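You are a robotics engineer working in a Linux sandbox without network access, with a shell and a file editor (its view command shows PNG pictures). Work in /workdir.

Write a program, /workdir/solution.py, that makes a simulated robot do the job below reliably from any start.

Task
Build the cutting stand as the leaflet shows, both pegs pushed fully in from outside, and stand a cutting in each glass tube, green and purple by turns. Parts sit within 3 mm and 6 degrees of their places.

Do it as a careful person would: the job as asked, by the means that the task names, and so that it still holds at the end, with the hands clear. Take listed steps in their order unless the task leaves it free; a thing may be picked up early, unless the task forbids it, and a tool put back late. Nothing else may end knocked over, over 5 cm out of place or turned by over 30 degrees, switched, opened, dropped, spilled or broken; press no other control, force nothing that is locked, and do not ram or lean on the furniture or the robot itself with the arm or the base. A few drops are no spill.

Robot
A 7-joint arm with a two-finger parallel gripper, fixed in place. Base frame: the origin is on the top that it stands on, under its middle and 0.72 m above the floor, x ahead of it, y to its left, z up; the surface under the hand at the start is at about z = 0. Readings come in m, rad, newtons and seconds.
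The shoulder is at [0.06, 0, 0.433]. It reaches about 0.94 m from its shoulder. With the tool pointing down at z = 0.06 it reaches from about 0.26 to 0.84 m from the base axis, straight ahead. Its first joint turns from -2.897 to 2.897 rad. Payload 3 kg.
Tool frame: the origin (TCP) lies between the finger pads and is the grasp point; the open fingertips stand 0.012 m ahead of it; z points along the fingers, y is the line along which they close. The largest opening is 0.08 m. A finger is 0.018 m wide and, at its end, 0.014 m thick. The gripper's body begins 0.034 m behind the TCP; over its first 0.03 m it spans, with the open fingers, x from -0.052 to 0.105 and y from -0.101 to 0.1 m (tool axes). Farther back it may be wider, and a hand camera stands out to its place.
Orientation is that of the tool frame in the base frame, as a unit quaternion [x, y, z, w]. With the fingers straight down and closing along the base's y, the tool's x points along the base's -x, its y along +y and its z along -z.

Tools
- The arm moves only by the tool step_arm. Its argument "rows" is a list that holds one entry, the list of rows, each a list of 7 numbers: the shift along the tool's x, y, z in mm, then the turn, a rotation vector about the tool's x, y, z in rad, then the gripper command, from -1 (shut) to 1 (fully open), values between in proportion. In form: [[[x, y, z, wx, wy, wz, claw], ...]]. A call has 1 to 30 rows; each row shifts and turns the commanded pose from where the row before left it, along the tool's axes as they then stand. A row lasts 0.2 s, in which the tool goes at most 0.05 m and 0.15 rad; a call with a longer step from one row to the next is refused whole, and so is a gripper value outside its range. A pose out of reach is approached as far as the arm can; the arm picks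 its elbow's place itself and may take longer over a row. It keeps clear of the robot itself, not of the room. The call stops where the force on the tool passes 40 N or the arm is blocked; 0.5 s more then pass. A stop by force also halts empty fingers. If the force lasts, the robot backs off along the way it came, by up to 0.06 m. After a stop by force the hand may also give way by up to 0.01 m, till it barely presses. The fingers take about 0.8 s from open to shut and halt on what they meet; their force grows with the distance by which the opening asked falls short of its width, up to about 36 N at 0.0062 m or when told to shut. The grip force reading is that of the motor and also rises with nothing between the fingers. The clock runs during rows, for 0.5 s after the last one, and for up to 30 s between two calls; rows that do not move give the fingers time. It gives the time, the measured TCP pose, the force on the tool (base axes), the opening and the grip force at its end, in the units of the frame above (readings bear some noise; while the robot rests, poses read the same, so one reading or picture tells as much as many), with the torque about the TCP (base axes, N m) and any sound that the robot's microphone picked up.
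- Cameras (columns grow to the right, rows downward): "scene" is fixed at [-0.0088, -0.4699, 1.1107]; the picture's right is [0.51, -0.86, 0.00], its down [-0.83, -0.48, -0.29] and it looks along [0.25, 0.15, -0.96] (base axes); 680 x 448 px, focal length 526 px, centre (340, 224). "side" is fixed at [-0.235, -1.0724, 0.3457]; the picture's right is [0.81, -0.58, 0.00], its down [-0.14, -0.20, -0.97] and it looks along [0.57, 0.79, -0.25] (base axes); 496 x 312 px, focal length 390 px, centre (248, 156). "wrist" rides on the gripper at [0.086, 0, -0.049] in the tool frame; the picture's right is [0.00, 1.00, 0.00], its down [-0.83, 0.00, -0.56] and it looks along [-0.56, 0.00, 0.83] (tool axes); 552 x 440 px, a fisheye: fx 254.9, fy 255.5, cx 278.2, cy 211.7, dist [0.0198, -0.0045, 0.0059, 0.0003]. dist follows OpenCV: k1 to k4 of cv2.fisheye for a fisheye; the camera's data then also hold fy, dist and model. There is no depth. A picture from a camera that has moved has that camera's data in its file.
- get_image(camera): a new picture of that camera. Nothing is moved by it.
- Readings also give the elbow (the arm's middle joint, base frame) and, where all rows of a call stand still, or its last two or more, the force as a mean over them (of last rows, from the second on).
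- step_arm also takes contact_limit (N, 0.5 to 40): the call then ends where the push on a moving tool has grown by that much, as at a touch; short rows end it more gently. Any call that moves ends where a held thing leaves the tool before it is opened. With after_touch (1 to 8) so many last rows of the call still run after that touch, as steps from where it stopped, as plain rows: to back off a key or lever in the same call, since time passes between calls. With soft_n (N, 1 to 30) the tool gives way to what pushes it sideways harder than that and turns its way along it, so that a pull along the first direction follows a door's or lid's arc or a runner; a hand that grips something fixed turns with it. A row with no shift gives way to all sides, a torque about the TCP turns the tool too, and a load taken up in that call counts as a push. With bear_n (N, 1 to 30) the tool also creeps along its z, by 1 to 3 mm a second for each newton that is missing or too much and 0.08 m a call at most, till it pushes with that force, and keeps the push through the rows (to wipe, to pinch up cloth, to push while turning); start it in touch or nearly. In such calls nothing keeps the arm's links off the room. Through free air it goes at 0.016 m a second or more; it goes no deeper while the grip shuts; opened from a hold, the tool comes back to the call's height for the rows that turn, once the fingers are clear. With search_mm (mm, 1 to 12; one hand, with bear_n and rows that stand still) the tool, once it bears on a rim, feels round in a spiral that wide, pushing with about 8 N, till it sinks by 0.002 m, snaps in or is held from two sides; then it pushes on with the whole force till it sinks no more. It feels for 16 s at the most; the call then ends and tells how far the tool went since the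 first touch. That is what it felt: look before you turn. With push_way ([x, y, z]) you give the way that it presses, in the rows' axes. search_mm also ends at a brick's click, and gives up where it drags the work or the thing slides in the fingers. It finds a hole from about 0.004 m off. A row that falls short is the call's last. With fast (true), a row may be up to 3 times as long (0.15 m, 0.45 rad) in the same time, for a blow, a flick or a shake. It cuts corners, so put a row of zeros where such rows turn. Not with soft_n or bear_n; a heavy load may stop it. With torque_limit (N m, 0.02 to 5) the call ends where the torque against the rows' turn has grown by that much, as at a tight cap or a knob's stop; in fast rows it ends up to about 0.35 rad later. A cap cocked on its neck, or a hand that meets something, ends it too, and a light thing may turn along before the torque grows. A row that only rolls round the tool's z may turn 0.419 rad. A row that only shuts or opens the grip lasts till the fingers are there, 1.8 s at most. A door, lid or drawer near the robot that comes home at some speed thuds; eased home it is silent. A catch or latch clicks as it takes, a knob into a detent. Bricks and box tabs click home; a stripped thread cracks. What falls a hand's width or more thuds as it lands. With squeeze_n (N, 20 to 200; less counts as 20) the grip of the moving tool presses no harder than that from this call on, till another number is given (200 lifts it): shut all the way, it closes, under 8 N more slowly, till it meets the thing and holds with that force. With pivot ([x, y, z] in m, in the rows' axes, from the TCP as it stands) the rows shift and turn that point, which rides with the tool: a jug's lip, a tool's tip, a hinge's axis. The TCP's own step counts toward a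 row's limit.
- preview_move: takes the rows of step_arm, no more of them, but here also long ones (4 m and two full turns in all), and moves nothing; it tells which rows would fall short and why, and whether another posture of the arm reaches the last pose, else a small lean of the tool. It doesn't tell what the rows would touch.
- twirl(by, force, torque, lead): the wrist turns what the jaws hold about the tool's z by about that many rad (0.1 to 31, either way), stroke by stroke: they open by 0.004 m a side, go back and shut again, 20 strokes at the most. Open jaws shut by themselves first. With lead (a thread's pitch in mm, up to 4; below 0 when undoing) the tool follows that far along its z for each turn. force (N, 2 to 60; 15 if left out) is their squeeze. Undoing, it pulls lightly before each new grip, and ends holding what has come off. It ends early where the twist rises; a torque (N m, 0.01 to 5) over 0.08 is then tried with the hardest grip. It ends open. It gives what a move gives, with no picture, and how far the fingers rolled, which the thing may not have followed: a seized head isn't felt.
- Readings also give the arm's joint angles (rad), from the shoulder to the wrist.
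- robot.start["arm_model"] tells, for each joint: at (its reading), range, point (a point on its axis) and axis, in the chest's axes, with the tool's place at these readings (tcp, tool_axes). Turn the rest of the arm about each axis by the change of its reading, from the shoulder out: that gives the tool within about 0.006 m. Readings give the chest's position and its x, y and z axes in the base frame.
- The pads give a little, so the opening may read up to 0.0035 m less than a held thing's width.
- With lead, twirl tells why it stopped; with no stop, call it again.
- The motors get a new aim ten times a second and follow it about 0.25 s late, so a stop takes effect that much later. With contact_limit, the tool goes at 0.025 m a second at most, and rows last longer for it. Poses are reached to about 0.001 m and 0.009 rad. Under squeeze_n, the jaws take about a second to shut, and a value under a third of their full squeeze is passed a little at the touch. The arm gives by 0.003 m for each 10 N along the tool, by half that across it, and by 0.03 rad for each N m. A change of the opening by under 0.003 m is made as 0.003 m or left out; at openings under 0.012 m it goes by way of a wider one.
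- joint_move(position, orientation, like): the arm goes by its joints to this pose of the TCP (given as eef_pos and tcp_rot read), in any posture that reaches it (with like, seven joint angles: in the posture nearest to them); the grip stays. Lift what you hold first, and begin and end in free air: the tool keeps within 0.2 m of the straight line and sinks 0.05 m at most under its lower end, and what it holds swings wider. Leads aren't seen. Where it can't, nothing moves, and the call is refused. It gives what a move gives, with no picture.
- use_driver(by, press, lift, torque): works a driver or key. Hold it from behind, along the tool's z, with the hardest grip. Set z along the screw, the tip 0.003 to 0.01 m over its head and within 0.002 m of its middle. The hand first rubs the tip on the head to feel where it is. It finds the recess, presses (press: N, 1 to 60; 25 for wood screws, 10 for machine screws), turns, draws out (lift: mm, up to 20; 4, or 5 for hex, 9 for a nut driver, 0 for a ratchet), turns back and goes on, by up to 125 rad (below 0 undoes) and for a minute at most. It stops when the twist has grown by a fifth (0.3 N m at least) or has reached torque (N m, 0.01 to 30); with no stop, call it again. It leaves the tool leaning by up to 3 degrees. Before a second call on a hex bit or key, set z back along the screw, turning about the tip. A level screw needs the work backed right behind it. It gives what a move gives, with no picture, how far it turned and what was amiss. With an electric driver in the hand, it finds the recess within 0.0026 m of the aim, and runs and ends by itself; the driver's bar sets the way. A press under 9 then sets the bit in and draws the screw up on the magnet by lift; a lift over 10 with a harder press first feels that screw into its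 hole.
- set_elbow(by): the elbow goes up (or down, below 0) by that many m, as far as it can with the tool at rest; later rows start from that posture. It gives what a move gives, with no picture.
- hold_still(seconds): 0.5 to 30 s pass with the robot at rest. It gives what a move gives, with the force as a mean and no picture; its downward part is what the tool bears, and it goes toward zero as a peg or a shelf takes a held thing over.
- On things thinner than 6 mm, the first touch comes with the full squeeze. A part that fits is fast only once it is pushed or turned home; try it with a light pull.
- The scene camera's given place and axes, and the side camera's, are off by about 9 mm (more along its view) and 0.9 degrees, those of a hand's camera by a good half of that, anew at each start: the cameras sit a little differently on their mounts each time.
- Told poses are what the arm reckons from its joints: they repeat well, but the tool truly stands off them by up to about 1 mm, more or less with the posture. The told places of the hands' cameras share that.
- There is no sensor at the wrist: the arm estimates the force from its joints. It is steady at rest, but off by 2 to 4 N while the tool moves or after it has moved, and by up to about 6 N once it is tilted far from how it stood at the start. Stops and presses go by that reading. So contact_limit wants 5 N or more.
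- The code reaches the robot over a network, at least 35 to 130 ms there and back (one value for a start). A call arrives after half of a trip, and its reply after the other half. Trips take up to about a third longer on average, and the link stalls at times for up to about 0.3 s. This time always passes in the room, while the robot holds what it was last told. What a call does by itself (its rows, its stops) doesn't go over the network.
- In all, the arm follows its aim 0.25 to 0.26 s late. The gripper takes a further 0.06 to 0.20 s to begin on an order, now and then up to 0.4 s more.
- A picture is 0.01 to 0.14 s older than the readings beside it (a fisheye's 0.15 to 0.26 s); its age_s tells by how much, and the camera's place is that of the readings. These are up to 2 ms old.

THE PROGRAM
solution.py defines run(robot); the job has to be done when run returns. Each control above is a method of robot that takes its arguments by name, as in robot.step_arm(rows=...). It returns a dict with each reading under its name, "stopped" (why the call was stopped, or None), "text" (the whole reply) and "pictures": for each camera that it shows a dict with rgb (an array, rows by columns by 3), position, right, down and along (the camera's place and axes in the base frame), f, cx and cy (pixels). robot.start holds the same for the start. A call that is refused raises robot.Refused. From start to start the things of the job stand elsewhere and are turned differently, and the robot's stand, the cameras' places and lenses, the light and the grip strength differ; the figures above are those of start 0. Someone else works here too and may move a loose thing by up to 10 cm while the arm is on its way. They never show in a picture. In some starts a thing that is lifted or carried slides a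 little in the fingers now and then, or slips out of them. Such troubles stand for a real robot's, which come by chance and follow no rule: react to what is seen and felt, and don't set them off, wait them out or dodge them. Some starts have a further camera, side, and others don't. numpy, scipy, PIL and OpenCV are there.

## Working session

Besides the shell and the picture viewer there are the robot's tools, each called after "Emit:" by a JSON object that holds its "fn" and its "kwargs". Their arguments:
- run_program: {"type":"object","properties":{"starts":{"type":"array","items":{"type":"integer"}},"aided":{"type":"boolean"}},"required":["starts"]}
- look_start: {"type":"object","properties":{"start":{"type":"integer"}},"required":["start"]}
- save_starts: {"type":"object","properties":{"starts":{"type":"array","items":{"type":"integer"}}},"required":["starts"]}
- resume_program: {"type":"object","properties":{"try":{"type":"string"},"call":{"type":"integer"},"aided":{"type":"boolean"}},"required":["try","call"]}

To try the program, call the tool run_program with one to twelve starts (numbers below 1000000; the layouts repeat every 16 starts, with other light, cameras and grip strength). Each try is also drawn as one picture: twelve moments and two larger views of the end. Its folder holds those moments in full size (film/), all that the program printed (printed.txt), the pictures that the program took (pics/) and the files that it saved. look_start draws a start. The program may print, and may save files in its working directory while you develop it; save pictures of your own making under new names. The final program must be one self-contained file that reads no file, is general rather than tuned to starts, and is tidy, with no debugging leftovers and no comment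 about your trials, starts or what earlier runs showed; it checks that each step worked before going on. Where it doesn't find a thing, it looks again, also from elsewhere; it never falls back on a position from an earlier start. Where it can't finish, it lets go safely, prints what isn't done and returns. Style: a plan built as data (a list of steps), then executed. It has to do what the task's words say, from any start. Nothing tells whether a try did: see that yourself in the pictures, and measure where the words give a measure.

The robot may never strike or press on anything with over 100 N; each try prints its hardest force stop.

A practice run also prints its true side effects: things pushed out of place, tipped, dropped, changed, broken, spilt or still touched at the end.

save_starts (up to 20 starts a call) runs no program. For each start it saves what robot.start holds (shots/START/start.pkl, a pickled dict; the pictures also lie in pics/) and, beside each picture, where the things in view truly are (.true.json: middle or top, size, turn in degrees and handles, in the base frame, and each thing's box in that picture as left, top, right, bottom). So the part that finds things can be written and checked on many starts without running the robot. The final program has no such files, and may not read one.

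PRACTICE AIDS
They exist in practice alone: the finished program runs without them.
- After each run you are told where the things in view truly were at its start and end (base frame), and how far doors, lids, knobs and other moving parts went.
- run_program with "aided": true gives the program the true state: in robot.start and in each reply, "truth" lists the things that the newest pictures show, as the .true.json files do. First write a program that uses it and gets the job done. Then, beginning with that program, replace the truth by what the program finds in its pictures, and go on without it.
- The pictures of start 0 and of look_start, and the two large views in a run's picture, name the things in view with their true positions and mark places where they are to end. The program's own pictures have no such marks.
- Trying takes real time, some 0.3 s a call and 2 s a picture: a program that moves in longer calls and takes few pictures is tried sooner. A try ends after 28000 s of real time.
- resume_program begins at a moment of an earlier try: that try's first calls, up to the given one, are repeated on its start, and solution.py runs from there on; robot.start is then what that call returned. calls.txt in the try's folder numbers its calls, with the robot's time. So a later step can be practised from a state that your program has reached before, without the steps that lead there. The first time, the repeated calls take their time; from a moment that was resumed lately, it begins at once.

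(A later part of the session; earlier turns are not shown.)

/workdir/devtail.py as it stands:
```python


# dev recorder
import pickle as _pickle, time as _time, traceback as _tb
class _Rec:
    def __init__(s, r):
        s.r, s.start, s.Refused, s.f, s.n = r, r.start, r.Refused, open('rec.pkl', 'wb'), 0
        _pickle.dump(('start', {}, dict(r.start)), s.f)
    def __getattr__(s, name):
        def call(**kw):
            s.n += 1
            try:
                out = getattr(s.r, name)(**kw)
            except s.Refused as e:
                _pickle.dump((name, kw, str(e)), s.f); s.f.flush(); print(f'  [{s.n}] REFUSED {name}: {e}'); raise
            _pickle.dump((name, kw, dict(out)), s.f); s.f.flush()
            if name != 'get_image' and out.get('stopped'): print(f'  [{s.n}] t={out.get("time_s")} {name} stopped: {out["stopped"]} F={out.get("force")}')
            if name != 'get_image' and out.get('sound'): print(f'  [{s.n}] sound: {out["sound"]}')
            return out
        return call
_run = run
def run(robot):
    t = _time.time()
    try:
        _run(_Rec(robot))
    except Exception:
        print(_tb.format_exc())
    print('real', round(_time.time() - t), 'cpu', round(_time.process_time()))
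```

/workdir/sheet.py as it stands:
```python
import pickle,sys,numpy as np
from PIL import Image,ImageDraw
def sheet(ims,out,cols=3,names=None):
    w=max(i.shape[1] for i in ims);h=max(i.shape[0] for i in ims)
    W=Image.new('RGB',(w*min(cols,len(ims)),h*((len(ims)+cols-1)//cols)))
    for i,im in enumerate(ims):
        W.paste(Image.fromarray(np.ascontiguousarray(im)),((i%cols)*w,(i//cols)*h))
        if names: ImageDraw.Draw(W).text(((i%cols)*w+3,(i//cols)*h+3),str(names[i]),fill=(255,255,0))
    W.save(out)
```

```bash
cd /workdir && wc -l src/*.py devtail.py dev.py && cat src/00_head.py src/10_shapes.py
```

```text
   88 src/00_head.py
  281 src/10_shapes.py
  267 src/20_vision.py
  243 src/30_reach.py
   76 src/40_arm.py
  182 src/70_bench.py
    6 src/90_run.py
   28 devtail.py
   78 dev.py
 1249 total
"""Builds the cutting stand, fills it with glass tubes and stands a cutting in each tube."""
import collections
import copy
import functools
import itertools

import cv2
import numpy as np
from scipy.spatial.transform import Rotation

MM = 1e-3
DEG = np.pi / 180
EX, EY, EZ = np.eye(3)


class Trouble(Exception):
    """A step didn't work out; it may be tried again."""


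# ---------------------------------------------------------------- poses (4 x 4, metres)

def unit(v):
    v = np.asarray(v, float)
    return v / np.maximum(np.linalg.norm(v, axis=-1, keepdims=True), 1e-12)


def pose(position=(0, 0, 0), turn=(0, 0, 0)):
    """The pose with this position and this rotation vector; both may be stacks."""
    position, turn = np.broadcast_arrays(np.asarray(position, float), np.asarray(turn, float))
    T = np.zeros(position.shape[:-1] + (4, 4))
    T[..., :3, :3] = Rotation.from_rotvec(turn.reshape(-1, 3).copy()).as_matrix().reshape(turn.shape + (3,))
    T[..., :3, 3] = position
    T[..., 3, 3] = 1
    return T


def frame(position, z, x):
    """The pose whose z axis is z and whose x axis is as near to x as can be."""
    z = unit(z)
    x = unit(x - z * np.dot(x, z))
    T = np.eye(4)
    T[:3] = np.column_stack([x, np.cross(z, x), z, position])
    return T


def inv(T):
    return np.linalg.inv(T)


def moved(T, shift):
    """The pose T, shifted in the base's axes."""
    T = T.copy()
    T[..., :3, 3] += shift
    return T


def carry(T, points):
    return np.asarray(points) @ T[:3, :3].T + T[:3, 3]


def twist(T):
    """Shift and rotation vector of a pose, as six numbers."""
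    return np.concatenate([T[:3, 3], Rotation.from_matrix(T[:3, :3]).as_rotvec()])


def gap(A, B):
    """Distance and angle between two poses."""
    d = twist(inv(A) @ B)
    return np.linalg.norm(d[:3]), np.linalg.norm(d[3:])


def blend(A, B, share):
    d = twist(inv(A) @ B)
    return A @ pose(np.multiply.outer(share, d[:3]), np.multiply.outer(share, d[3:]))


def heading(angle):
    return np.array([np.cos(angle), np.sin(angle), 0.0])


def yaw_of(T):
    return np.arctan2(T[1, 0], T[0, 0])


def steps(reach, step):
    """Offsets from -reach to reach, the small ones first."""
    count = int(round(reach / step))
    return np.array(sorted(np.arange(-count, count + 1) * step, key=abs))


# ---------------------------------------------------------------- shapes of the things

class Shape:
    """Solid blocks, and the edges that show in a picture. Sizes are given in mm."""

    SAMPLES = np.linspace(-0.4, 0.4, 5)

    def __init__(self, piece=7.0, opaque=True):
        self.piece, self.opaque = piece, opaque
        self.points = np.zeros((0, 5, 3))
        self.outward = np.zeros((0, 3))
        self.blocks, self.bores, self.rods = [], [], []

    def _add(self, points, outward):
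        self.points = np.concatenate([self.points, points * MM])
        self.outward = np.concatenate([self.outward, np.broadcast_to(unit(outward), (len(points), 3))])

    def _shares(self, length, least=1):
        count = max(least, int(round(length / self.piece)))
        return (np.arange(count)[:, None] + 0.5 + self.SAMPLES) / count

    def line(self, a, b, outward):
        a, b = np.array(a, float), np.array(b, float)
        trim = unit(b - a) * min(1.0, 0.1 * np.linalg.norm(b - a))
        a, b = a + trim, b - trim
        self._add(a + self._shares(np.linalg.norm(b - a))[..., None] * (b - a), outward)
        return self

    def ring(self, centre, radius, radial, axial):
        """A circle round z; its edge faces outward by these shares of the radius and of z."""
        angle = 2 * np.pi * self._shares(2 * np.pi * radius, 8)
        spoke = np.stack([np.cos(angle), np.sin(angle), 0 * angle], -1)
        self._add(np.array(centre) + radius * spoke, radial * spoke[:, 2] + axial * EZ)
        return self

    def oblong(self, centre, half, axis, radial, axial):
        """A rectangle square to an axis."""
        axes = np.eye(3)
        for i, j in itertools.permutations([k for k in range(3) if k != axis]):
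            for side in (-1, 1):
                middle = np.array(centre) + side * half[i] * axes[i]
                self.line(middle - half[j] * axes[j], middle + half[j] * axes[j],
                          radial * side * axes[i] + axial * axes[axis])
        return self

    def solid(self, low, high):
        low, high = np.array(low) * MM, np.array(high) * MM
        self.blocks.append(np.concatenate([(low + high) / 2, (high - low) / 2]))
        return self

    def box(self, low, high, foot=True):
        """A block with its edges; foot tells whether the lower ones are among them."""
        low, high = np.array(low, float), np.array(high, float)
        centre, half = (low + high) / 2, (high - low) / 2
        for side in (1, -1) if foot else (1,):
            self.oblong(centre + side * half[2] * EZ, half, 2, 1, side)
        for sx, sy in itertools.product((-1, 1), repeat=2):
            corner = centre + half * [sx, sy, 0]
            self.line(corner - half[2] * EZ, corner + half[2] * EZ, [sx, sy, 0])
        return self.solid(low, high)

    def bore(self, centre, half, axis, is_round, sides=(-1, 1)):
        """A hole in the last block."""
        centre = np.array(centre, float)
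        for side in sides:
            mouth = centre + side * half[axis] * np.eye(3)[axis]
            if is_round:
                self.ring(mouth, half[0], -1, side)
            else:
                self.oblong(mouth, half, axis, -1, side)
        self.bores.append((len(self.blocks) - 1, centre * MM, np.array(half) * MM, is_round))
        return self

    def rod(self, a, b, radius):
        """A cylinder, of which the two outlines show."""
        a, b = np.array(a, float), np.array(b, float)
        spine = a + self._shares(np.linalg.norm(b - a))[..., None] * (b - a)
        self.rods.append((spine * MM, unit(b - a), radius * MM))
        return self

    def radius(self):
        return max(np.linalg.norm(np.abs(block[:3]) + block[3:]) for block in self.blocks)

    def edges(self, eye):
        """Pieces of edge, five points each, and their outward directions, for an eye at this place."""
        points, outward = [self.points], [self.outward]
        for spine, axis, radius in self.rods:
            away = eye - spine[0, 0]
            away = away - axis * (away @ axis)
            share = min(radius / np.linalg.norm(away), 0.99)
            for side in (-1, 1):
                normal = share * unit(away) + side * np.sqrt(1 - share ** 2) * np.cross(axis, unit(away))
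                points.append(spine + radius * normal)
                outward.append(np.tile(normal, (len(spine), 1)))
        return np.concatenate(points), np.concatenate(outward)

    def hides(self, eye, points):
        """Which points lie behind the blocks for an eye at this place."""
        hidden = np.zeros(len(points), bool)
        ray = points - eye
        ray[np.abs(ray) < 1e-9] = 1e-9
        for index, block in enumerate(self.blocks):
            a, b = (block[:3] - block[3:] - eye) / ray, (block[:3] + block[3:] - eye) / ray
            near, far = np.minimum(a, b).max(1).clip(0), np.maximum(a, b).min(1).clip(None, 1)
            hit = near < far
            if not hit.any():
                continue
            passage = eye + np.stack([near, far])[..., None] * ray
            for owner, centre, half, is_round in self.bores:
                if owner == index:
                    off = np.abs(passage - centre) / (half + 1e-5)
                    inside = off.max(-1) < 1
                    if is_round:
                        inside &= np.hypot(off[..., 0], off[..., 1]) < 1
                    hit &= ~inside.all(0)
            hidden |= hit
        return hidden


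HOLES = np.arange(-2, 3) * 40.0     # mm along the stand
RACK_HOLES = np.arange(-2, 3) * 50.0
END_AT = 118.0
BASE_TOP, CUP_DEPTH = 22.0, 3.0
TENON, LOW_SEAT, TOP_SEAT, END_TOP, PEG_HEIGHT = 18.0, 24.0, 66.0, 101.0, 84.3
RAIL_THICK = 10.0
TUBE_LENGTH, TUBE_RADIUS = 115.0, 12.4
STEM_LENGTH, STEM_RADIUS, LEAF_AT = 157.0, 2.5, 128.0
SHEET = 8.0                         # the tray and the board are this thick


def base_shape():
    """Origin in the middle of the top, x along it."""
    s = Shape().box([-138, -42, -BASE_TOP], [138, 42, 0], foot=False)
    for x in (-END_AT, END_AT):
        s.bore([x, 0, -10], [6.3, 15.5, 10], 2, False, sides=(1,))
    for x in HOLES:
        s.bore([x, 0, -CUP_DEPTH / 2], [13.5, 13.5, CUP_DEPTH / 2], 2, True, sides=(1,))
    return s


def rail_shape(slot):
    """Origin in the middle of the rail, x along it."""
    half = RAIL_THICK / 2
    s = Shape().box([-138, -28, -half], [138, 28, half])
    for x in (-END_AT, END_AT):
        s.bore([x, 0, 0], [6.3, slot / 2, half], 2, False)
    for x in HOLES:
        s.bore([x, 0, 0], [13, 13, half], 2, True)
    return s


def end_shape():
    """Origin between the shoulders that rest on the base, x through the thickness, z up."""
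    s, half = Shape(5.0), 5.9
    profile = [(0, -TENON), (15, -TENON), (15, 0), (26, 0), (26, LOW_SEAT), (20, LOW_SEAT), (20, TOP_SEAT),
               (14, TOP_SEAT), (14, END_TOP - 2.5), (11.6, END_TOP), (0, END_TOP)]
    for side in (-1, 1):
        corners = np.array([(0, side * y, z) for y, z in profile])
        normals = side * np.cross(unit(np.diff(corners, axis=0)), EX)
        for a, b, normal in zip(corners, corners[1:], normals):
            for face in (-1, 1):
                s.line(a + half * face * EX, b + half * face * EX, normal + face * EX)
        for corner, before, after in zip(corners[1:], normals, normals[1:]):
            s.line(corner - half * EX, corner + half * EX, before + after)
    for width, low, high in ((15, -TENON, 0), (26, 0, LOW_SEAT), (20, LOW_SEAT, TOP_SEAT),
                             (11.6, END_TOP - 2.5, END_TOP), (14, TOP_SEAT, END_TOP - 2.5)):
        s.solid([-half, -width, low], [half, width, high])
    return s.bore([0, 0, PEG_HEIGHT], [half, 4.5, 4.4], 0, False)


def peg_shape():
    """Origin where the shaft leaves the head, x along the shaft."""
    s = Shape(4.0).box([-15.7, -6.6, -6.6], [-0.3, 6.6, 6.6]).rod([1, 0, 0], [20, 0, 0], 4)
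    s.line([24, -2, 0], [24, 2, 0], EX).line([24, 0, -2], [24, 0, 2], EX)
    return s.solid([0, -2.8, -2.8], [23.5, 2.8, 2.8])


def tube_shape():
    """Origin in the middle of the bottom, z up."""
    s = Shape(opaque=False).rod([0, 0, 3], [0, 0, TUBE_LENGTH - 3], TUBE_RADIUS)
    s.ring([0, 0, TUBE_LENGTH], TUBE_RADIUS + 0.2, 1, 1).ring([0, 0, 0], TUBE_RADIUS, 1, -1)
    return s.solid([-TUBE_RADIUS, -TUBE_RADIUS, 0], [TUBE_RADIUS, TUBE_RADIUS, TUBE_LENGTH])


def cutting_shape():
    """Origin at the cut end, z along the stem, y along the wide pair of leaves."""
    s = Shape(opaque=False).solid([-STEM_RADIUS, -STEM_RADIUS, 0], [STEM_RADIUS, STEM_RADIUS, LEAF_AT])
    s.solid([-12, -34, LEAF_AT], [12, 34, LEAF_AT + 14])
    return s.solid([-16, -14, LEAF_AT + 14], [16, 14, STEM_LENGTH])


def sheet_shape(half, low, high):
    """A flat sheet with rounded corners."""
    s = Shape(10.0).solid([-half, low, 0], [half, high, SHEET])
    for y, side in ((low, -1), (high, 1)):
        s.line([15 - half, y, SHEET], [half - 15, y, SHEET], [0, side, 1])
        s.line([side * half, low + 15, SHEET], [side * half, high - 15, SHEET], [side, 0, 1])
    return s


def board_shape():
    """Origin on the table under the middle of the tubes' rack, x along it, y towards the cuttings' rack."""
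    s = sheet_shape(130, -75, 205).box([-122, 100, SHEET], [122, 130, 58]).box([-122, -20, SHEET], [122, 20, 48])
    for x in RACK_HOLES:
        s.bore([x, 0, 28], [13.4, 13.4, 20], 2, True, sides=(1,))
    return s


def tray_shape():
    """Origin on the table under the lower rail's place, x along the rails, y away from the ends' holder."""
    s = sheet_shape(140, -134.5, 125.5).box([-30, -110, SHEET], [120, -70.5, 26])
    for x in (-62, 62):
        s.solid([x - 4, -35, SHEET], [x + 4, 122, 14.5])
    return s.solid([-127, -81, SHEET], [-55, -73, 10.5])


LEAFLET_LEAN = pose([0, 0, 0.003], -30 * DEG * EX)


def leaflet_shape():
    """Origin in the middle of the lower edge, z up the page, y behind it, where its prop and foot are."""
    s = Shape(14.0).solid([-210, 0, 0], [210, 170, 297]).oblong([0, 0, 148.5], [210, 0, 148.5], 1, 1, -1)
    s.oblong([101.5, 0, 46], [91, 0, 28], 1, 0, -1)
    for height in (96, 183, 269):
        s.line([-200, 0, height], [200, 0, height], -EY)
    return s


def counter_shape():
    """The kitchen counter with what stands on it, in the board's axes."""
    return Shape(opaque=False).solid([-400, 470, 0], [900, 1200, 195]).solid([-400, 620, 0], [900, 1200, 450])


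def mounting_shape():
    """The robot's plate with the pedestal and the pole, and the arm's foot, in the base frame."""
    s = Shape().solid([-198, -131, 68], [147, 217, 100]).solid([-110, -110, 0], [110, 110, 68])
    s.solid([-195, 138, 100], [-131, 202, 1200])
    return s.solid([-102, -96, 100], [90, 96, 190]).solid([-30, -62, 100], [130, 62, 250])


def table_shape():
    return Shape(opaque=False).solid([-2000, -2000, -200], [2000, 2000, 0])


@functools.lru_cache(None)
def hand_shape(opening, camera=True):
    """The fingers, the body with its box, the flange and the camera, in the tool's axes."""
    s, y = Shape(), opening / MM / 2
    for inner, outer, low, high in ((0, 14, -6, 12), (7, 22, -18, -4), (12, 27, -36, -16)):
        s.solid([-9.5, y + inner, low], [9.5, y + outer, high]).solid([-9.5, -y - outer, low], [9.5, -y - inner, high])
    s.solid([-23, -103, -60], [23, 103, -34]).solid([-32, -105, -125], [32, 105, -60])
    s.solid([-53, -18, -84], [-23, 18, -37]).solid([-75, -75, -152], [45, 45, -108])
    return s.solid([68, -17, -88], [110, 17, -38]).solid([28, -7, -102], [80, 7, -68]) if camera else s


class Body:
    """A thing with its pose T: in the base frame, or in the axes of the body that it rides on."""

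    def __init__(self, name, shape, T=None, parent=None, kind=None):
        self.name, self.shape, self.kind = name, shape, kind
        self.T, self.parent = np.eye(4) if T is None else T, parent

    def chain(self):
        """The body itself and all that carry it."""
        return [self] + (self.parent.chain() if self.parent else [])

    def at(self, tool=None):
        """The pose in the base frame; tool, if given, stands for the pose of the hand."""
        if self.name == "hand" and tool is not None:
            return tool
        return self.parent.at(tool) @ self.T if self.parent else self.T

    def ride(self, parent):
        """Stays where it is, but goes with this body from now on."""
        T = self.at()
        self.parent, self.T = parent, inv(parent.at()) @ T if parent else T

    def put(self, T):
        self.T = inv(self.parent.at()) @ T if self.parent else T
```

```bash
cd /workdir && cat src/20_vision.py
```

```text
# ---------------------------------------------------------------- pictures

CAMERA = pose([0.086, 0, -0.0489]) @ pose(turn=-34.22 * DEG * EY) @ pose(turn=90 * DEG * EZ)


class Mount:
    """How a camera truly sits, as against what is told of it."""

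    def __init__(self):
        self.T = np.eye(4)


class View:
    """One picture, with its camera's pose and lens, and the pose and opening of the hand when it was taken."""

    def __init__(self, picture, mount, tool, opening):
        self.rgb = np.asarray(picture["rgb"])[..., :3].astype(np.float32)
        self.told = frame(picture["position"], picture["along"], np.asarray(picture["right"], float))
        self.mount, self.tool = mount, tool
        self.focal = np.array([picture["f"], picture.get("fy", picture["f"])], float)
        self.centre = np.array([picture["cx"], picture["cy"]], float)
        self.dist = picture["dist"] if picture.get("model") == "fisheye" else None
        self.size = np.array(self.rgb.shape[1::-1])
        on_hand = gap(self.told, tool @ CAMERA)[0] < 0.02
        self.hand = Body("hand", hand_shape(opening, camera=not on_hand))
        if on_hand:
            self.tool = tool.copy()
            self.tool[:3, :3] = self.told[:3, :3] @ CAMERA[:3, :3].T
            self.told = self.tool @ CAMERA

    def imagined(self, tool):
        """The hand camera's view from another pose of the tool, without a picture."""
        view = copy.copy(self)
        view.tool, view.told = tool, tool @ CAMERA
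        return view

    @property
    def T(self):
        return self.told @ self.mount.T

    @property
    def eye(self):
        return self.T[:3, 3]

    def _bend(self, angle):
        return np.polyval(list(self.dist[::-1]) + [1], np.minimum(angle, 1.3) ** 2)

    def project(self, points):
        T = self.T
        c = (points - T[:3, 3]) @ T[:3, :3]
        if self.dist is None:
            return self.centre + self.focal * c[..., :2] / np.maximum(c[..., 2:], 1e-6)
        off = np.maximum(np.hypot(c[..., :1], c[..., 1:2]), 1e-9)
        angle = np.arctan2(off, c[..., 2:])
        return self.centre + self.focal * c[..., :2] * (angle * self._bend(angle) / off)

    def rays(self, pixels):
        """Directions in the base frame."""
        p = (np.asarray(pixels, float) - self.centre) / self.focal
        if self.dist is None:
            return unit(np.concatenate([p, np.ones_like(p[..., :1])], -1)) @ self.T[:3, :3].T
        off = np.maximum(np.linalg.norm(p, axis=-1, keepdims=True), 1e-9)
        angle = off
        for _ in range(6):
            angle = off / self._bend(angle)
        return np.concatenate([p * np.sin(angle) / off, np.cos(angle)], -1) @ self.T[:3, :3].T

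    def on_level(self, pixels, height):
        rays = self.rays(pixels)
        return self.eye + rays * ((height - self.eye[2]) / np.minimum(rays[..., 2:], -1e-3))

    def inside(self, pixels, border=4):
        ok = ((pixels > border) & (pixels < self.size - 1 - border)).all(-1)
        if self.dist is not None:
            ok &= np.linalg.norm(pixels - self.centre, axis=-1) < self.size[0] / 2 - 6 - border
        return ok

    def shows(self, points, bodies):
        """Which points are in the picture and not behind the hand or one of these bodies."""
        seen = self.inside(self.project(points))
        for body in [self.hand] + [b for b in bodies if b.shape.opaque]:
            if seen.any():
                back = inv(body.at(self.tool))
                seen[seen] = ~body.shape.hides(carry(back, self.eye), carry(back, points[seen]))
        return seen

    def edges(self, body, bodies):
        """The pieces of a body's edges that should show among these bodies, in the base frame."""
        T = body.at(self.tool)
        points, outward = body.shape.edges(carry(inv(T), self.eye))
        probes = carry(T, points[:, ::2] + 0.4 * MM * outward[:, None])
        points = carry(T, points)[self.shows(probes.reshape(-1, 3), bodies).reshape(-1, 3).all(1)]
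        pixels = self.project(points[:, [0, -1]])
        return points[np.linalg.norm(pixels[:, 1] - pixels[:, 0], axis=-1) > 1.2]


def sample(image, pixels):
    flat = pixels.reshape(-1, 2).astype(np.float32)
    padded = np.resize(flat, (len(flat) // 1024 + 1, 1024, 2))
    values = cv2.remap(image, padded, None, cv2.INTER_LINEAR, borderMode=cv2.BORDER_REPLICATE)
    values = values.reshape(padded.shape[0] * 1024, -1)
    return values[:len(flat)].reshape(pixels.shape[:-1] + values.shape[1:])


def edge_map(rgb, blur):
    """Edges as doubled-angle vectors of a length up to one, whichever side is the brighter."""
    smooth = cv2.GaussianBlur(rgb, (0, 0), 0.7)
    gx, gy = (cv2.Sobel(smooth, cv2.CV_32F, dx, 1 - dx, scale=1 / 8) for dx in (1, 0))
    xx, yy, xy = (gx * gx).sum(-1), (gy * gy).sum(-1), (gx * gy).sum(-1)
    faint = 1.5 + 0.035 * cv2.GaussianBlur(smooth.mean(-1), (0, 0), 3)
    power = np.maximum(xx + yy, 0.8 * cv2.dilate(xx + yy, np.ones((3, 3), np.uint8)))
    return cv2.GaussianBlur(np.dstack([xx - yy, 2 * xy]) / (power + faint ** 2)[..., None], (0, 0), blur)


def doubled(tangent):
    """The doubled-angle vector of the normal to this direction."""
    t = unit(tangent)
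    return np.stack([t[..., 1] ** 2 - t[..., 0] ** 2, -2 * t[..., 0] * t[..., 1]], -1)


def thinned(items, most):
    return items[np.linspace(0, len(items) - 1, min(most, len(items))).astype(int)]


def sweep(body, changes, views, bodies, blur=1.2):
    """How well a body matches the edges in the views after each of these small changes of its pose."""
    total, count = np.zeros(len(changes)), 0
    for view in views:
        pieces, T = thinned(view.edges(body, bodies), 140), body.at(view.tool)
        ends = view.project(pieces[:, [0, -1]])
        moves = T @ changes @ inv(T)
        pixels = view.project(np.einsum("hij,nj->hni", moves[:, :3, :3], pieces[:, 2]) + moves[:, None, :3, 3])
        match = (sample(edge_map(view.rgb, blur), pixels) * doubled(ends[:, 1] - ends[:, 0])).sum(-1)
        total += (match * view.inside(pixels)).sum(1)
        count += len(pieces)
    return total / max(count, 1)


def scan(members, rests, centre, reach, yaws, views, cell, count=4):
    """The likeliest poses of a group of bodies, the first of which carries the rest, anywhere near a centre.

    rests are the ways in which it may lie, each tried at these yaws and at every cell within reach.
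    """
    root, kept = members[0], members[0].T
    middle = np.array([centre[0], centre[1], 0.0])
    size, pad = int(reach / cell), int(0.27 / cell) if len(members) > 1 else int(1.3 * root.shape.radius() / cell) + 2
    across = np.arange(-size - pad, size + pad + 1) * cell
    ground = middle + np.stack(np.broadcast_arrays(across[None, :], across[:, None], 0.0), -1)

    @functools.lru_cache(None)
    def field(view, level):
        pixels = view.project(ground + level * 2 * cell * EZ)
        return cv2.split(edge_map(sample(view.rgb, pixels), 0.7) * view.inside(pixels, 6)[..., None])

    @functools.lru_cache(None)
    def outline(view, rest, sector):
        root.put(pose(middle, sector * 30 * DEG * EZ) @ rests[rest])
        pieces = np.concatenate([view.edges(member, members) for member in members])
        return carry(inv(root.at()), thinned(pieces, 130)[:, ::2])

    found = []
    for rest, yaw in itertools.product(range(len(rests)), yaws):
        T, total, used = pose(middle, yaw * EZ) @ rests[rest], np.zeros((2 * size + 1,) * 2, np.float32), 0
        for view in views:
            pieces = carry(T, outline(view, rest, round(yaw / (30 * DEG))))
            levels = np.round(pieces[:, 1, 2] / (2 * cell))
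            sight = pieces - view.eye
            flat = view.eye + sight * ((levels[:, None] * 2 * cell - view.eye[2]) / sight[..., 2])[..., None]
            corners = np.round((flat[:, 1, :2] - middle[:2]) / cell).astype(int).clip(-pad, pad) + pad
            for level, (x, y), normal in zip(levels, corners, doubled(flat[:, 2, :2] - flat[:, 0, :2])):
                for plane, share in zip(field(view, int(level)), normal):
                    cv2.scaleAdd(plane[y:y + 2 * size + 1, x:x + 2 * size + 1], share, total, total)
            used += len(pieces)
        for _ in range(count):
            _, best, _, (x, y) = cv2.minMaxLoc(total)
            found.append((best / (used + 10), moved(T, [(x - size) * cell, (y - size) * cell, 0])))
            cv2.circle(total, (x, y), int(0.015 / cell), -1.0, -1)
    root.T, best = kept, []
    for score, T in sorted(found, key=lambda entry: -entry[0]):
        if len(best) < count and all(gap(T, other)[0] > 0.012 or gap(T, other)[1] > 0.5 for _, other in best):
            best.append((score, T))
    return best


def find_edges(view, points, reach):
    """Looks across each piece of edge; gives its normal, and the offsets and strengths of the best steps."""
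    pixels = view.project(points)
    normal = unit(np.gradient(pixels, axis=1))[..., ::-1] * [-1, 1]
    offsets = np.arange(-reach - 1.5, reach + 1.6, 0.5)
    profile = sample(view.rgb, pixels[:, :, None] + offsets[:, None] * normal[:, :, None]).mean(1)
    profile = (profile[:, :-2] + 2 * profile[:, 1:-1] + profile[:, 2:]) / 4
    slope = np.linalg.norm(profile[:, 2:] - profile[:, :-2], axis=-1)
    slope /= 1.5 + 0.035 * profile.mean((1, 2))[:, None]
    left, middle, right = slope[:, :-2], slope[:, 1:-1], slope[:, 2:]
    peak = np.where((middle > left) & (middle >= right), middle, 0)
    where = offsets[3:-3] + 0.25 * (left - right) / np.minimum(left - 2 * middle + right, -1e-6)
    best = np.argsort(-peak, 1)[:, :3]
    peak, where = np.take_along_axis(peak, best, 1), np.take_along_axis(where, best, 1)
    strength = peak ** 2 / (1 + peak ** 2) * np.sqrt(peak / np.maximum(peak[:, :1], 1e-6))
    return normal[:, 2], np.where(peak > 0, where, 0), strength


def crowded(view, points):
    """Pieces that lie so close beside another that the two blur into one."""
    pixels = view.project(points[:, ::2])
    along, length = unit(pixels[:, 2] - pixels[:, 0]), np.linalg.norm(pixels[:, 2] - pixels[:, 0], axis=-1)
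    apart = pixels[None, :, 1] - pixels[:, None, 1]
    across = np.abs(apart[..., 0] * along[:, None, 1] - apart[..., 1] * along[:, None, 0])
    beside = np.abs((apart * along[:, None]).sum(-1)) < 0.7 * length[:, None]
    return (beside & (np.abs(along @ along.T) > 0.9) & (across > 0.6) & (across < 2.8)).any(1)


def spread(shift, turn):
    """Six numbers from shifts in mm and turns in degrees, each one number or three."""
    return np.concatenate([np.broadcast_to(shift, 3) * MM, np.broadcast_to(turn, 3) * DEG])


Match = collections.namedtuple("Match", "share count")


def fit(views, free, bodies, reach=(6, 3, 2)):
    """Moves bodies, with those that ride on them, till their edges lie on the edges in the views.

    free lists (body or mount, expected T, spread), the spread as six numbers in its own axes. Gives for each body
    that was moved the share of its pieces of edge that were found, and how many of them should show.
    """
    things = [thing for thing, _, _ in free]
    shown = [body for body in bodies if any(link in things for link in body.chain())]
    stiffness = np.concatenate([wide ** -2.0 for _, _, wide in free])
    found = {body: Match(0.0, 0) for body in shown}
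    for width in reach:
        rows = []
        for view, (owner, body) in itertools.product(views, enumerate(shown)):
            points = view.edges(body, bodies)
            if not len(points):
                continue
            normal, where, strength = find_edges(view, points, width)
            middle = points[:, 2]
            pull = ((view.project(middle[:, None] + 1e-5 * np.eye(3)) - view.project(middle)[:, None])
                    * normal[:, None]).sum(-1) / 1e-5
            J = np.zeros((len(points), len(things), 6))
            for index, thing in enumerate(things):
                if thing is view.mount or thing in body.chain():
                    T, sign = (view.T, -1) if thing is view.mount else (thing.at(view.tool), 1)
                    own = sign * pull @ T[:3, :3]
                    J[:, index] = np.hstack([own, np.cross(carry(inv(T), middle), own)])
            trust = np.where(crowded(view, points), 0.15, 1.0)
            rows.append((J.reshape(len(points), -1), where, strength, trust, np.full(len(points), owner)))
        if not rows:
            break
        J, offsets, strengths, trust, owners = (np.concatenate(column) for column in zip(*rows))
        astray = np.concatenate([twist(inv(expected) @ thing.T) for thing, expected, _ in free])
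        change = np.zeros(len(stiffness))
        for scale in np.geomspace(max(width / 2, 0.6), max(width / 6, 0.5), 6):
            vote = strengths / (1 + ((offsets - (J @ change)[:, None]) / scale) ** 2) ** 2
            weight = trust * vote.max(1) / max(scale, 0.7) ** 2
            aim = np.take_along_axis(offsets, vote.argmax(1)[:, None], 1)[:, 0]
            change = np.linalg.solve((J.T * weight) @ J + np.diag(stiffness), J.T @ (weight * aim) - stiffness * astray)
        for thing, (shift, turn) in zip(things, change.reshape(-1, 2, 3)):
            thing.T = thing.T @ pose(shift, turn)
        hit = (strengths * (np.abs(offsets - (J @ change)[:, None]) < 1.0)).max(1)
        for owner, body in enumerate(shown):
            mine = trust * (owners == owner)
            found[body] = Match(float(mine @ hit / max(mine.sum(), 1)), int(mine.sum()))
    return found
```

```bash
cd /workdir && cat src/30_reach.py src/40_arm.py
```

```text
# ---------------------------------------------------------------- the arm's geometry

SHOULDER = np.array([0.06, 0.0, 0.433])
UPPER_ARM, FOREARM = np.array([0.0825, 0, 0.316]), np.array([-0.0825, 0, 0.384])
WRIST_OFFSET, HAND_LENGTH = 0.088, 0.207
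Q_LOW = np.array([-2.862, -1.727, -2.862, 0.105, -2.862, -0.575, -3.647])
Q_HIGH = np.array([2.862, 1.727, 2.862, 3.036, 2.862, 3.124, 2.076])
# Balls that cover the links: link, place in its axes, radius (mm).
BALLS = np.array([
    [0, 0, 0, -170, 62], [0, 0, -25, -100, 66], [0, 0, -62, -30, 66], [0, 0, -66, 0, 64],
    [1, 0, 66, 0, 64], [1, 0, 62, 30, 66], [1, 0, 25, 100, 66], [1, 0, 0, 160, 62],
    [2, -82, 0, -100, 62], [2, -50, 25, -55, 64], [2, 0, 56, 0, 58],
    [3, 0, -56, 0, 58], [3, -50, -25, 55, 64], [3, -82, 0, 100, 62],
    [4, 0, 0, -235, 60], [4, 0, 42, -185, 54], [4, 0, 76, -135, 40], [4, 0, 84, -85, 40], [4, 0, 76, -40, 46],
    [4, 0, 70, 0, 54],
    [5, 0, 5, 0, 56], [5, -44, 0, -5, 58], [5, -88, 0, -10, 54], [5, -88, 0, 40, 50]])
BALL_LINK, BALL_AT, BALL_RADIUS = BALLS[:, 0], BALLS[:, 1:4] * MM, BALLS[:, 4] * MM


def about(axis, angle):
    """Rotation matrices about one of the three axes."""
    R = np.zeros(np.shape(angle) + (3, 3))
    i, j = (axis + 1) % 3, (axis + 2) % 3
    R[..., axis, axis] = 1
    R[..., i, i] = R[..., j, j] = np.cos(angle)
    R[..., j, i], R[..., i, j] = np.sin(angle), -np.sin(angle)
    return R


def wrap(angle, middle=0.0):
    return (angle - middle + np.pi) % (2 * np.pi) - np.pi + middle


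def forward(q):
    """The tool's pose and the middles of the balls, for a stack of postures."""
    turns = [about(2, q[..., 0])]
    for joint in range(1, 7):
        turns.append(turns[-1] @ about(1 if joint % 2 else 2, q[..., joint]))
    elbow = SHOULDER + turns[2] @ UPPER_ARM
    wrist = elbow + turns[3] @ FOREARM
    tool = pose(wrist - WRIST_OFFSET * turns[5][..., 0] + HAND_LENGTH * turns[6][..., 2])
    tool[..., :3, :3] = turns[6]
    origins = [SHOULDER, SHOULDER, elbow, elbow, wrist, wrist]
    return tool, np.stack([origins[link] + turns[link] @ at for link, at in zip(BALL_LINK, BALL_AT)], -2)


def postures(T, last=np.linspace(Q_LOW[6] + 0.02, Q_HIGH[6] - 0.02, 100)):
    """The postures that reach a pose of the tool, at these angles of the last joint."""
    R6 = T[:3, :3] @ about(2, -last)
    span = T[:3, 3] - HAND_LENGTH * T[:3, 2] + WRIST_OFFSET * R6[..., 0] - SHOULDER
    a, b = np.linalg.norm(UPPER_ARM), np.linalg.norm(FOREARM)
    straight = np.arctan2(UPPER_ARM[0], UPPER_ARM[2]) - np.arctan2(FOREARM[0], FOREARM[2])
    found = []
    with np.errstate(invalid="ignore"):
        q4 = straight + np.arccos(((span ** 2).sum(-1) - a * a - b * b) / (2 * a * b))
        span4 = UPPER_ARM @ about(1, q4) + FOREARM
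        span6 = np.einsum("nji,nj->ni", R6, span)
        swing = np.arccos(span4[:, 2] / np.hypot(span6[:, 0], span6[:, 2]))
        for side in (1, -1):
            q6 = wrap(np.arctan2(-span6[:, 0], span6[:, 2]) + side * swing, 1.27)
            span5 = np.einsum("nij,nj->ni", about(1, q6), span6)
            q5 = wrap(np.arctan2(span4[:, 1], span4[:, 0]) - np.arctan2(span5[:, 1], span5[:, 0]))
            R3 = R6 @ about(1, -q6) @ about(2, -q5) @ about(1, -q4)
            for lean in (1, -1):
                q1 = np.arctan2(lean * R3[:, 1, 2], lean * R3[:, 0, 2])
                q3 = np.arctan2(lean * R3[:, 2, 1], -lean * R3[:, 2, 0])
                found.append(np.stack([q1, lean * np.arccos(R3[:, 2, 2].clip(-1, 1)), q3, q4, q5, q6, last], -1))
        q = np.concatenate(found)
        return q[((q > Q_LOW) & (q < Q_HIGH)).all(-1)]


def strain(q):
    """How awkward postures are: near a joint's limit, stretched out, or twisted away from elbow-up."""
    spare = np.minimum(q - Q_LOW, Q_HIGH - q)
    spare[..., 3] = np.minimum(3 * (Q_HIGH[3] - q[..., 3]), q[..., 3] - 0.6)
    return (8 * (np.maximum(0.4 - spare, 0) ** 2).sum(-1) + 0.25 * q[..., 2] ** 2 + 0.12 * q[..., 4] ** 2
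            + 0.4 * np.maximum(np.abs(q[..., 0]) - 2.0, 0))


def follow(q, poses):
    """The posture q and those that follow it along these poses; None where the arm can't go on smoothly."""
    path = [q]
    for T in poses:
        options = postures(T, q[6] + np.linspace(-0.5, 0.5, 41))
        jump = np.linalg.norm(options - q, axis=-1)
        if not len(options) or jump.min() > 0.9:
            return None
        q = options[np.argmin(jump + 0.3 * strain(options))]
        path.append(q)


def within_reach(poses):
    """A quick test that passes every pose that the arm can reach, and some more."""
    span = poses[..., :3, 3] - HAND_LENGTH * poses[..., :3, 2] - SHOULDER
    along = (span * poses[..., :3, 2]).sum(-1)
    across = np.sqrt(np.maximum((span ** 2).sum(-1) - along ** 2, 0))
    return (np.hypot(along, across - WRIST_OFFSET) < 0.718) & (np.hypot(along, across + WRIST_OFFSET) > 0.22)


def line_up(corners, shift=0.012, turn=0.1):
    """Poses close together along the straight ways from each of these poses to the next."""
    poses = [corners[0][None]]
    for A, B in zip(corners, corners[1:]):
        distance, angle = gap(A, B)
        count = int(np.ceil(max(distance / shift, angle / turn, 1e-6)))
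        poses.append(blend(A, B, np.arange(1, count + 1) / count))
    return np.concatenate(poses)


# ---------------------------------------------------------------- free room

FAR = 0.03      # gaps are measured up to this
ARM_MARGIN, SWING_MARGIN = 0.012, 0.025


def placed(poses, shape):
    """Middles, axes and half sizes of a shape's blocks at each of these poses."""
    blocks = np.array(shape.blocks)
    middle = np.einsum("kij,mj->kmi", poses[:, :3, :3], blocks[:, :3]) + poses[:, None, :3, 3]
    return (middle.reshape(-1, 3), np.repeat(poses[:, :3, :3], len(blocks), 0), np.tile(blocks[:, 3:], (len(poses), 1)))


def block_gaps(a, b):
    """At least how far blocks are apart, pair by pair, by their separating axes."""
    (middle_a, axes_a, half_a), (middle_b, axes_b, half_b) = a, b
    R = axes_a.transpose(0, 2, 1) @ axes_b
    t = np.einsum("nki,nk->ni", axes_a, middle_b - middle_a)
    size, i, j = np.abs(R), [1, 2, 0], [2, 0, 1]
    faces_a = np.abs(t) - half_a - np.einsum("nij,nj->ni", size, half_b)
    faces_b = np.abs(np.einsum("nij,ni->nj", R, t)) - half_b - np.einsum("nij,ni->nj", size, half_a)
    crossed = (np.abs(t[:, j, None] * R[:, i] - t[:, i, None] * R[:, j])
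               - half_a[:, i, None] * size[:, j] - half_a[:, j, None] * size[:, i]
               - half_b[:, None, i] * size[:, :, j] - half_b[:, None, j] * size[:, :, i])
    sine = np.sqrt(np.maximum(1 - R ** 2, 1e-9))
    crossed = np.where(sine > 0.05, crossed / sine, -1).reshape(-1, 9)
    return np.hstack([faces_a, faces_b, crossed]).max(1)


def ball_gaps(middles, radii, blocks):
    """Gaps between balls (..., balls, 3) and blocks, as (..., balls, blocks)."""
    centre, axes, half = blocks
    off = np.abs(np.einsum("...nk,nki->...ni", middles[..., None, :] - centre, axes)) - half
    return np.linalg.norm(np.maximum(off, 0), axis=-1) - radii[:, None]


class Room:
    """The blocks of these bodies, to be kept clear of."""

    def __init__(self, bodies):
        parts = [placed(body.at()[None], body.shape) for body in bodies]
        self.blocks = tuple(np.concatenate(column) for column in zip(*parts))
        self.extent = np.einsum("nij,nj->ni", np.abs(self.blocks[1]), self.blocks[2])

    def gaps(self, poses, shape):
        """For a shape at each of these poses, the gap to each block of the room."""
        middle, axes, half = placed(poses, shape)
        extent = np.einsum("nij,nj->ni", np.abs(axes), half) + FAR
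        near = np.ones((len(middle), len(self.extent)), bool)
        for axis in range(3):
            near &= np.abs(middle[:, axis, None] - self.blocks[0][:, axis]) < extent[:, axis, None] + self.extent[:, axis]
        mine, theirs = np.nonzero(near)
        gaps = np.full(near.shape, FAR)
        gaps[mine, theirs] = block_gaps((middle[mine], axes[mine], half[mine]), [c[theirs] for c in self.blocks])
        return gaps.reshape(len(poses), -1, len(self.extent)).min(1).clip(None, FAR)

    def gap(self, poses, shape):
        return self.gaps(poses, shape).min(1)

    def arm_gap(self, q, loads):
        """For a stack of postures, the least gap round the arm's links: to the room, to each other and to the loads.

        loads lists the shapes that go with the tool, each with its pose in the tool's axes.
        """
        tool, balls = forward(q)
        column, inner, outer, wrist = BALL_LINK <= 1, BALL_LINK <= 2, BALL_LINK >= 2, BALL_LINK >= 4
        apart = np.linalg.norm(balls[:, column, None] - balls[:, None, wrist], axis=-1)
        least = (apart - BALL_RADIUS[column, None] - BALL_RADIUS[wrist]).min((1, 2)) + 0.01
        tall = self.blocks[0][:, 2] + self.extent[:, 2] > balls[:, outer, 2].min() - BALL_RADIUS.max() - FAR
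        gaps = ball_gaps(balls[:, outer], BALL_RADIUS[outer], [c[tall] for c in self.blocks])
        least = np.minimum(least, gaps.min((1, 2), initial=FAR))
        for shape, T in loads:
            back = inv(tool @ T)
            local = np.einsum("kij,knj->kni", back[:, :3, :3], balls[:, inner]) + back[:, None, :3, 3]
            least = np.minimum(least, ball_gaps(local, BALL_RADIUS[inner], placed(np.eye(4)[None], shape)).min((1, 2)))
        return least

    def load_gap(self, tools, loads):
        return np.min([self.gap(tools @ T, shape) for shape, T in loads], 0)

    def posture_path(self, corners, loads, near=None):
        """The easiest postures along these poses of the tool that keep clear, with their cost; or (inf, None)."""
        options = postures(corners[0])
        cost = strain(options) + (0 if near is None else 0.12 * np.abs(options - near).sum(-1))
        options, cost = options[np.argsort(cost)], np.sort(cost)
        poses = line_up(corners, 0.05, 0.3)[1:]
        for _ in range(6):
            if not len(options):
                break
            if self.arm_gap(options[:1], loads)[0] > ARM_MARGIN:
                path = follow(options[0], poses)
                if path is not None and self.arm_gap(path, loads).min() > ARM_MARGIN:
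                    return cost[0] - strain(path[0]) + strain(path).max(), path
            other = np.abs(options - options[0]).max(-1) > 0.5
            options, cost = options[other], cost[other]
        return np.inf, None

    def swing_clear(self, a, b, loads):
        """Whether the arm can go straight by its joints from one posture to another."""
        q = np.linspace(a, b, int(np.abs(b - a).max() / 0.035) + 3)
        tools = forward(q)[0]
        places = tools[:, :3, 3]
        share = np.clip((places - places[0]) @ unit(places[-1] - places[0]), 0, np.linalg.norm(places[-1] - places[0]))
        stray = np.linalg.norm(places - places[0] - share[:, None] * unit(places[-1] - places[0]), axis=-1)
        if stray.max() > 0.17 or places[:, 2].min() < places[[0, -1], 2].min() - 0.035:
            return False
        gaps = np.minimum(self.load_gap(tools, loads), self.arm_gap(q, loads))
        gone = np.abs(q - a).max(-1)
        leeway = np.minimum(gaps[0] + 0.05 * gone, gaps[-1] + 0.05 * gone[::-1]) - 0.002
        return bool((gaps >= np.minimum(SWING_MARGIN, leeway)).all())

    def routes(self, start, goal, loads):
        """Lists of postures by which the arm can get from one posture to another, the shortest first."""
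        stops = []
        for q in (start, goal):
            tool = forward(q)[0]
            for height in (0.06, 0.15, 0.26):
                outward = unit((tool[:3, 3] - SHOULDER) * [1, 1, 0])
                spread_out = np.clip(0.45 - outward @ (tool[:3, 3] - SHOULDER), -height / 2, height / 2)
                path = follow(q, line_up([tool, moved(tool, height * EZ + spread_out * outward)], 0.05)[1:])
                stops += [] if path is None else [path[-1]]
            toward = np.arctan2(*(tool[:3, 3] - SHOULDER)[1::-1]).clip(-2.6, 2.6)
            stops.append(np.array([toward, -0.2, 0, 2.15, 0, 1.19, q[6]]))
        stops += [(a + b) / 2 for a, b in ((stops[0], stops[-2]), (stops[len(stops) // 2 - 1], stops[-1]))]
        nodes = [start, goal] + stops
        length = np.abs(np.array(nodes)[:, None] - nodes).max(-1) + 0.5
        orders = [(0,) + via + (1,) for count in range(5) for via in itertools.permutations(range(2, len(nodes)), count)]
        clear = functools.lru_cache(None)(lambda i, j: self.swing_clear(nodes[i], nodes[j], loads))
        for order in sorted(orders, key=lambda o: sum(length[i, j] for i, j in zip(o, o[1:]))):
            if all(clear(i, j) for i, j in zip(order, order[1:])):
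                yield [nodes[i] for i in order[1:]]


# ---------------------------------------------------------------- driving the arm

WIDEST = 0.08
ROW_TIME = 0.2


class Arm:
    """The robot's controls, in terms of poses in the base frame."""

    def __init__(self, robot):
        self.robot = robot
        self.hand = Body("hand", None)
        self.mounts = collections.defaultdict(Mount)
        self._note(robot.start)
        self.opening = min(self.width, WIDEST)
        self.first = {name: self._view(name, picture) for name, picture in robot.start["pictures"].items()}
        self.at_rest = True

    @property
    def T(self):
        return self.hand.T

    def _note(self, reply):
        self.hand.T = pose(reply["eef_pos"])
        self.hand.T[:3, :3] = Rotation.from_quat(reply["tcp_rot"]).as_matrix()
        self.q, self.force = np.array(reply["joint angles"], float), np.array(reply["force"], float)
        self.width, self.stopped = reply["width"], reply.get("stopped")
        self.hand.shape = hand_shape(round(self.width, 3))
        self.at_rest = False

    def _view(self, camera, picture):
        return View(picture, self.mounts[camera], self.T, round(self.width, 3))

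    def _send(self, steps, **options):
        claw = float(np.clip(2 * self.opening / WIDEST - 1, -1, 1))
        rows = [[float(v) for v in step * [1e3, 1e3, 1e3, 1, 1, 1]] + [claw] for step in steps]
        self._note(self.robot.step_arm(rows=[rows], **options))

    def glide(self, corners, speed=0.06, touch=None, rest=False, **options):
        """Goes straight from pose to pose; touch (N) ends it at a contact. Tells whether it got there."""
        poses = line_up([self.T] + list(corners), speed * ROW_TIME, 0.06)
        steps = [twist(step) for step in inv(poses[:-1]) @ poses[1:]] + [np.zeros(6)] * (2 if rest else 0)
        if touch:
            options["contact_limit"] = touch
        for part in np.array_split(np.array(steps), -(-len(steps) // 30)):
            self._send(part, **options)
            if self.stopped:
                return False
        self.at_rest = rest
        distance, angle = gap(self.T, corners[-1])
        return distance < 0.004 and angle < 0.04

    def jaws(self, opening, squeeze=None):
        self.opening = min(opening, WIDEST)
        self._send(np.zeros((3, 6)), **({"squeeze_n": squeeze} if squeeze else {}))
        self.at_rest = True

    def swing(self, q):
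        """Goes by its joints to this posture. Tells whether the robot took the order."""
        T = forward(q)[0]
        try:
            self._note(self.robot.joint_move(position=T[:3, 3].tolist(), like=q.tolist(),
                                             orientation=Rotation.from_matrix(T[:3, :3]).as_quat().tolist()))
        except self.robot.Refused:
            return False
        return True

    def look(self, camera="wrist"):
        if not self.at_rest:
            self._send(np.zeros((1, 6)))
            self.at_rest = True
        view = self._view(camera, self.robot.get_image(camera=camera)["pictures"][camera])
        self.hand.T = view.tool
        return view
```

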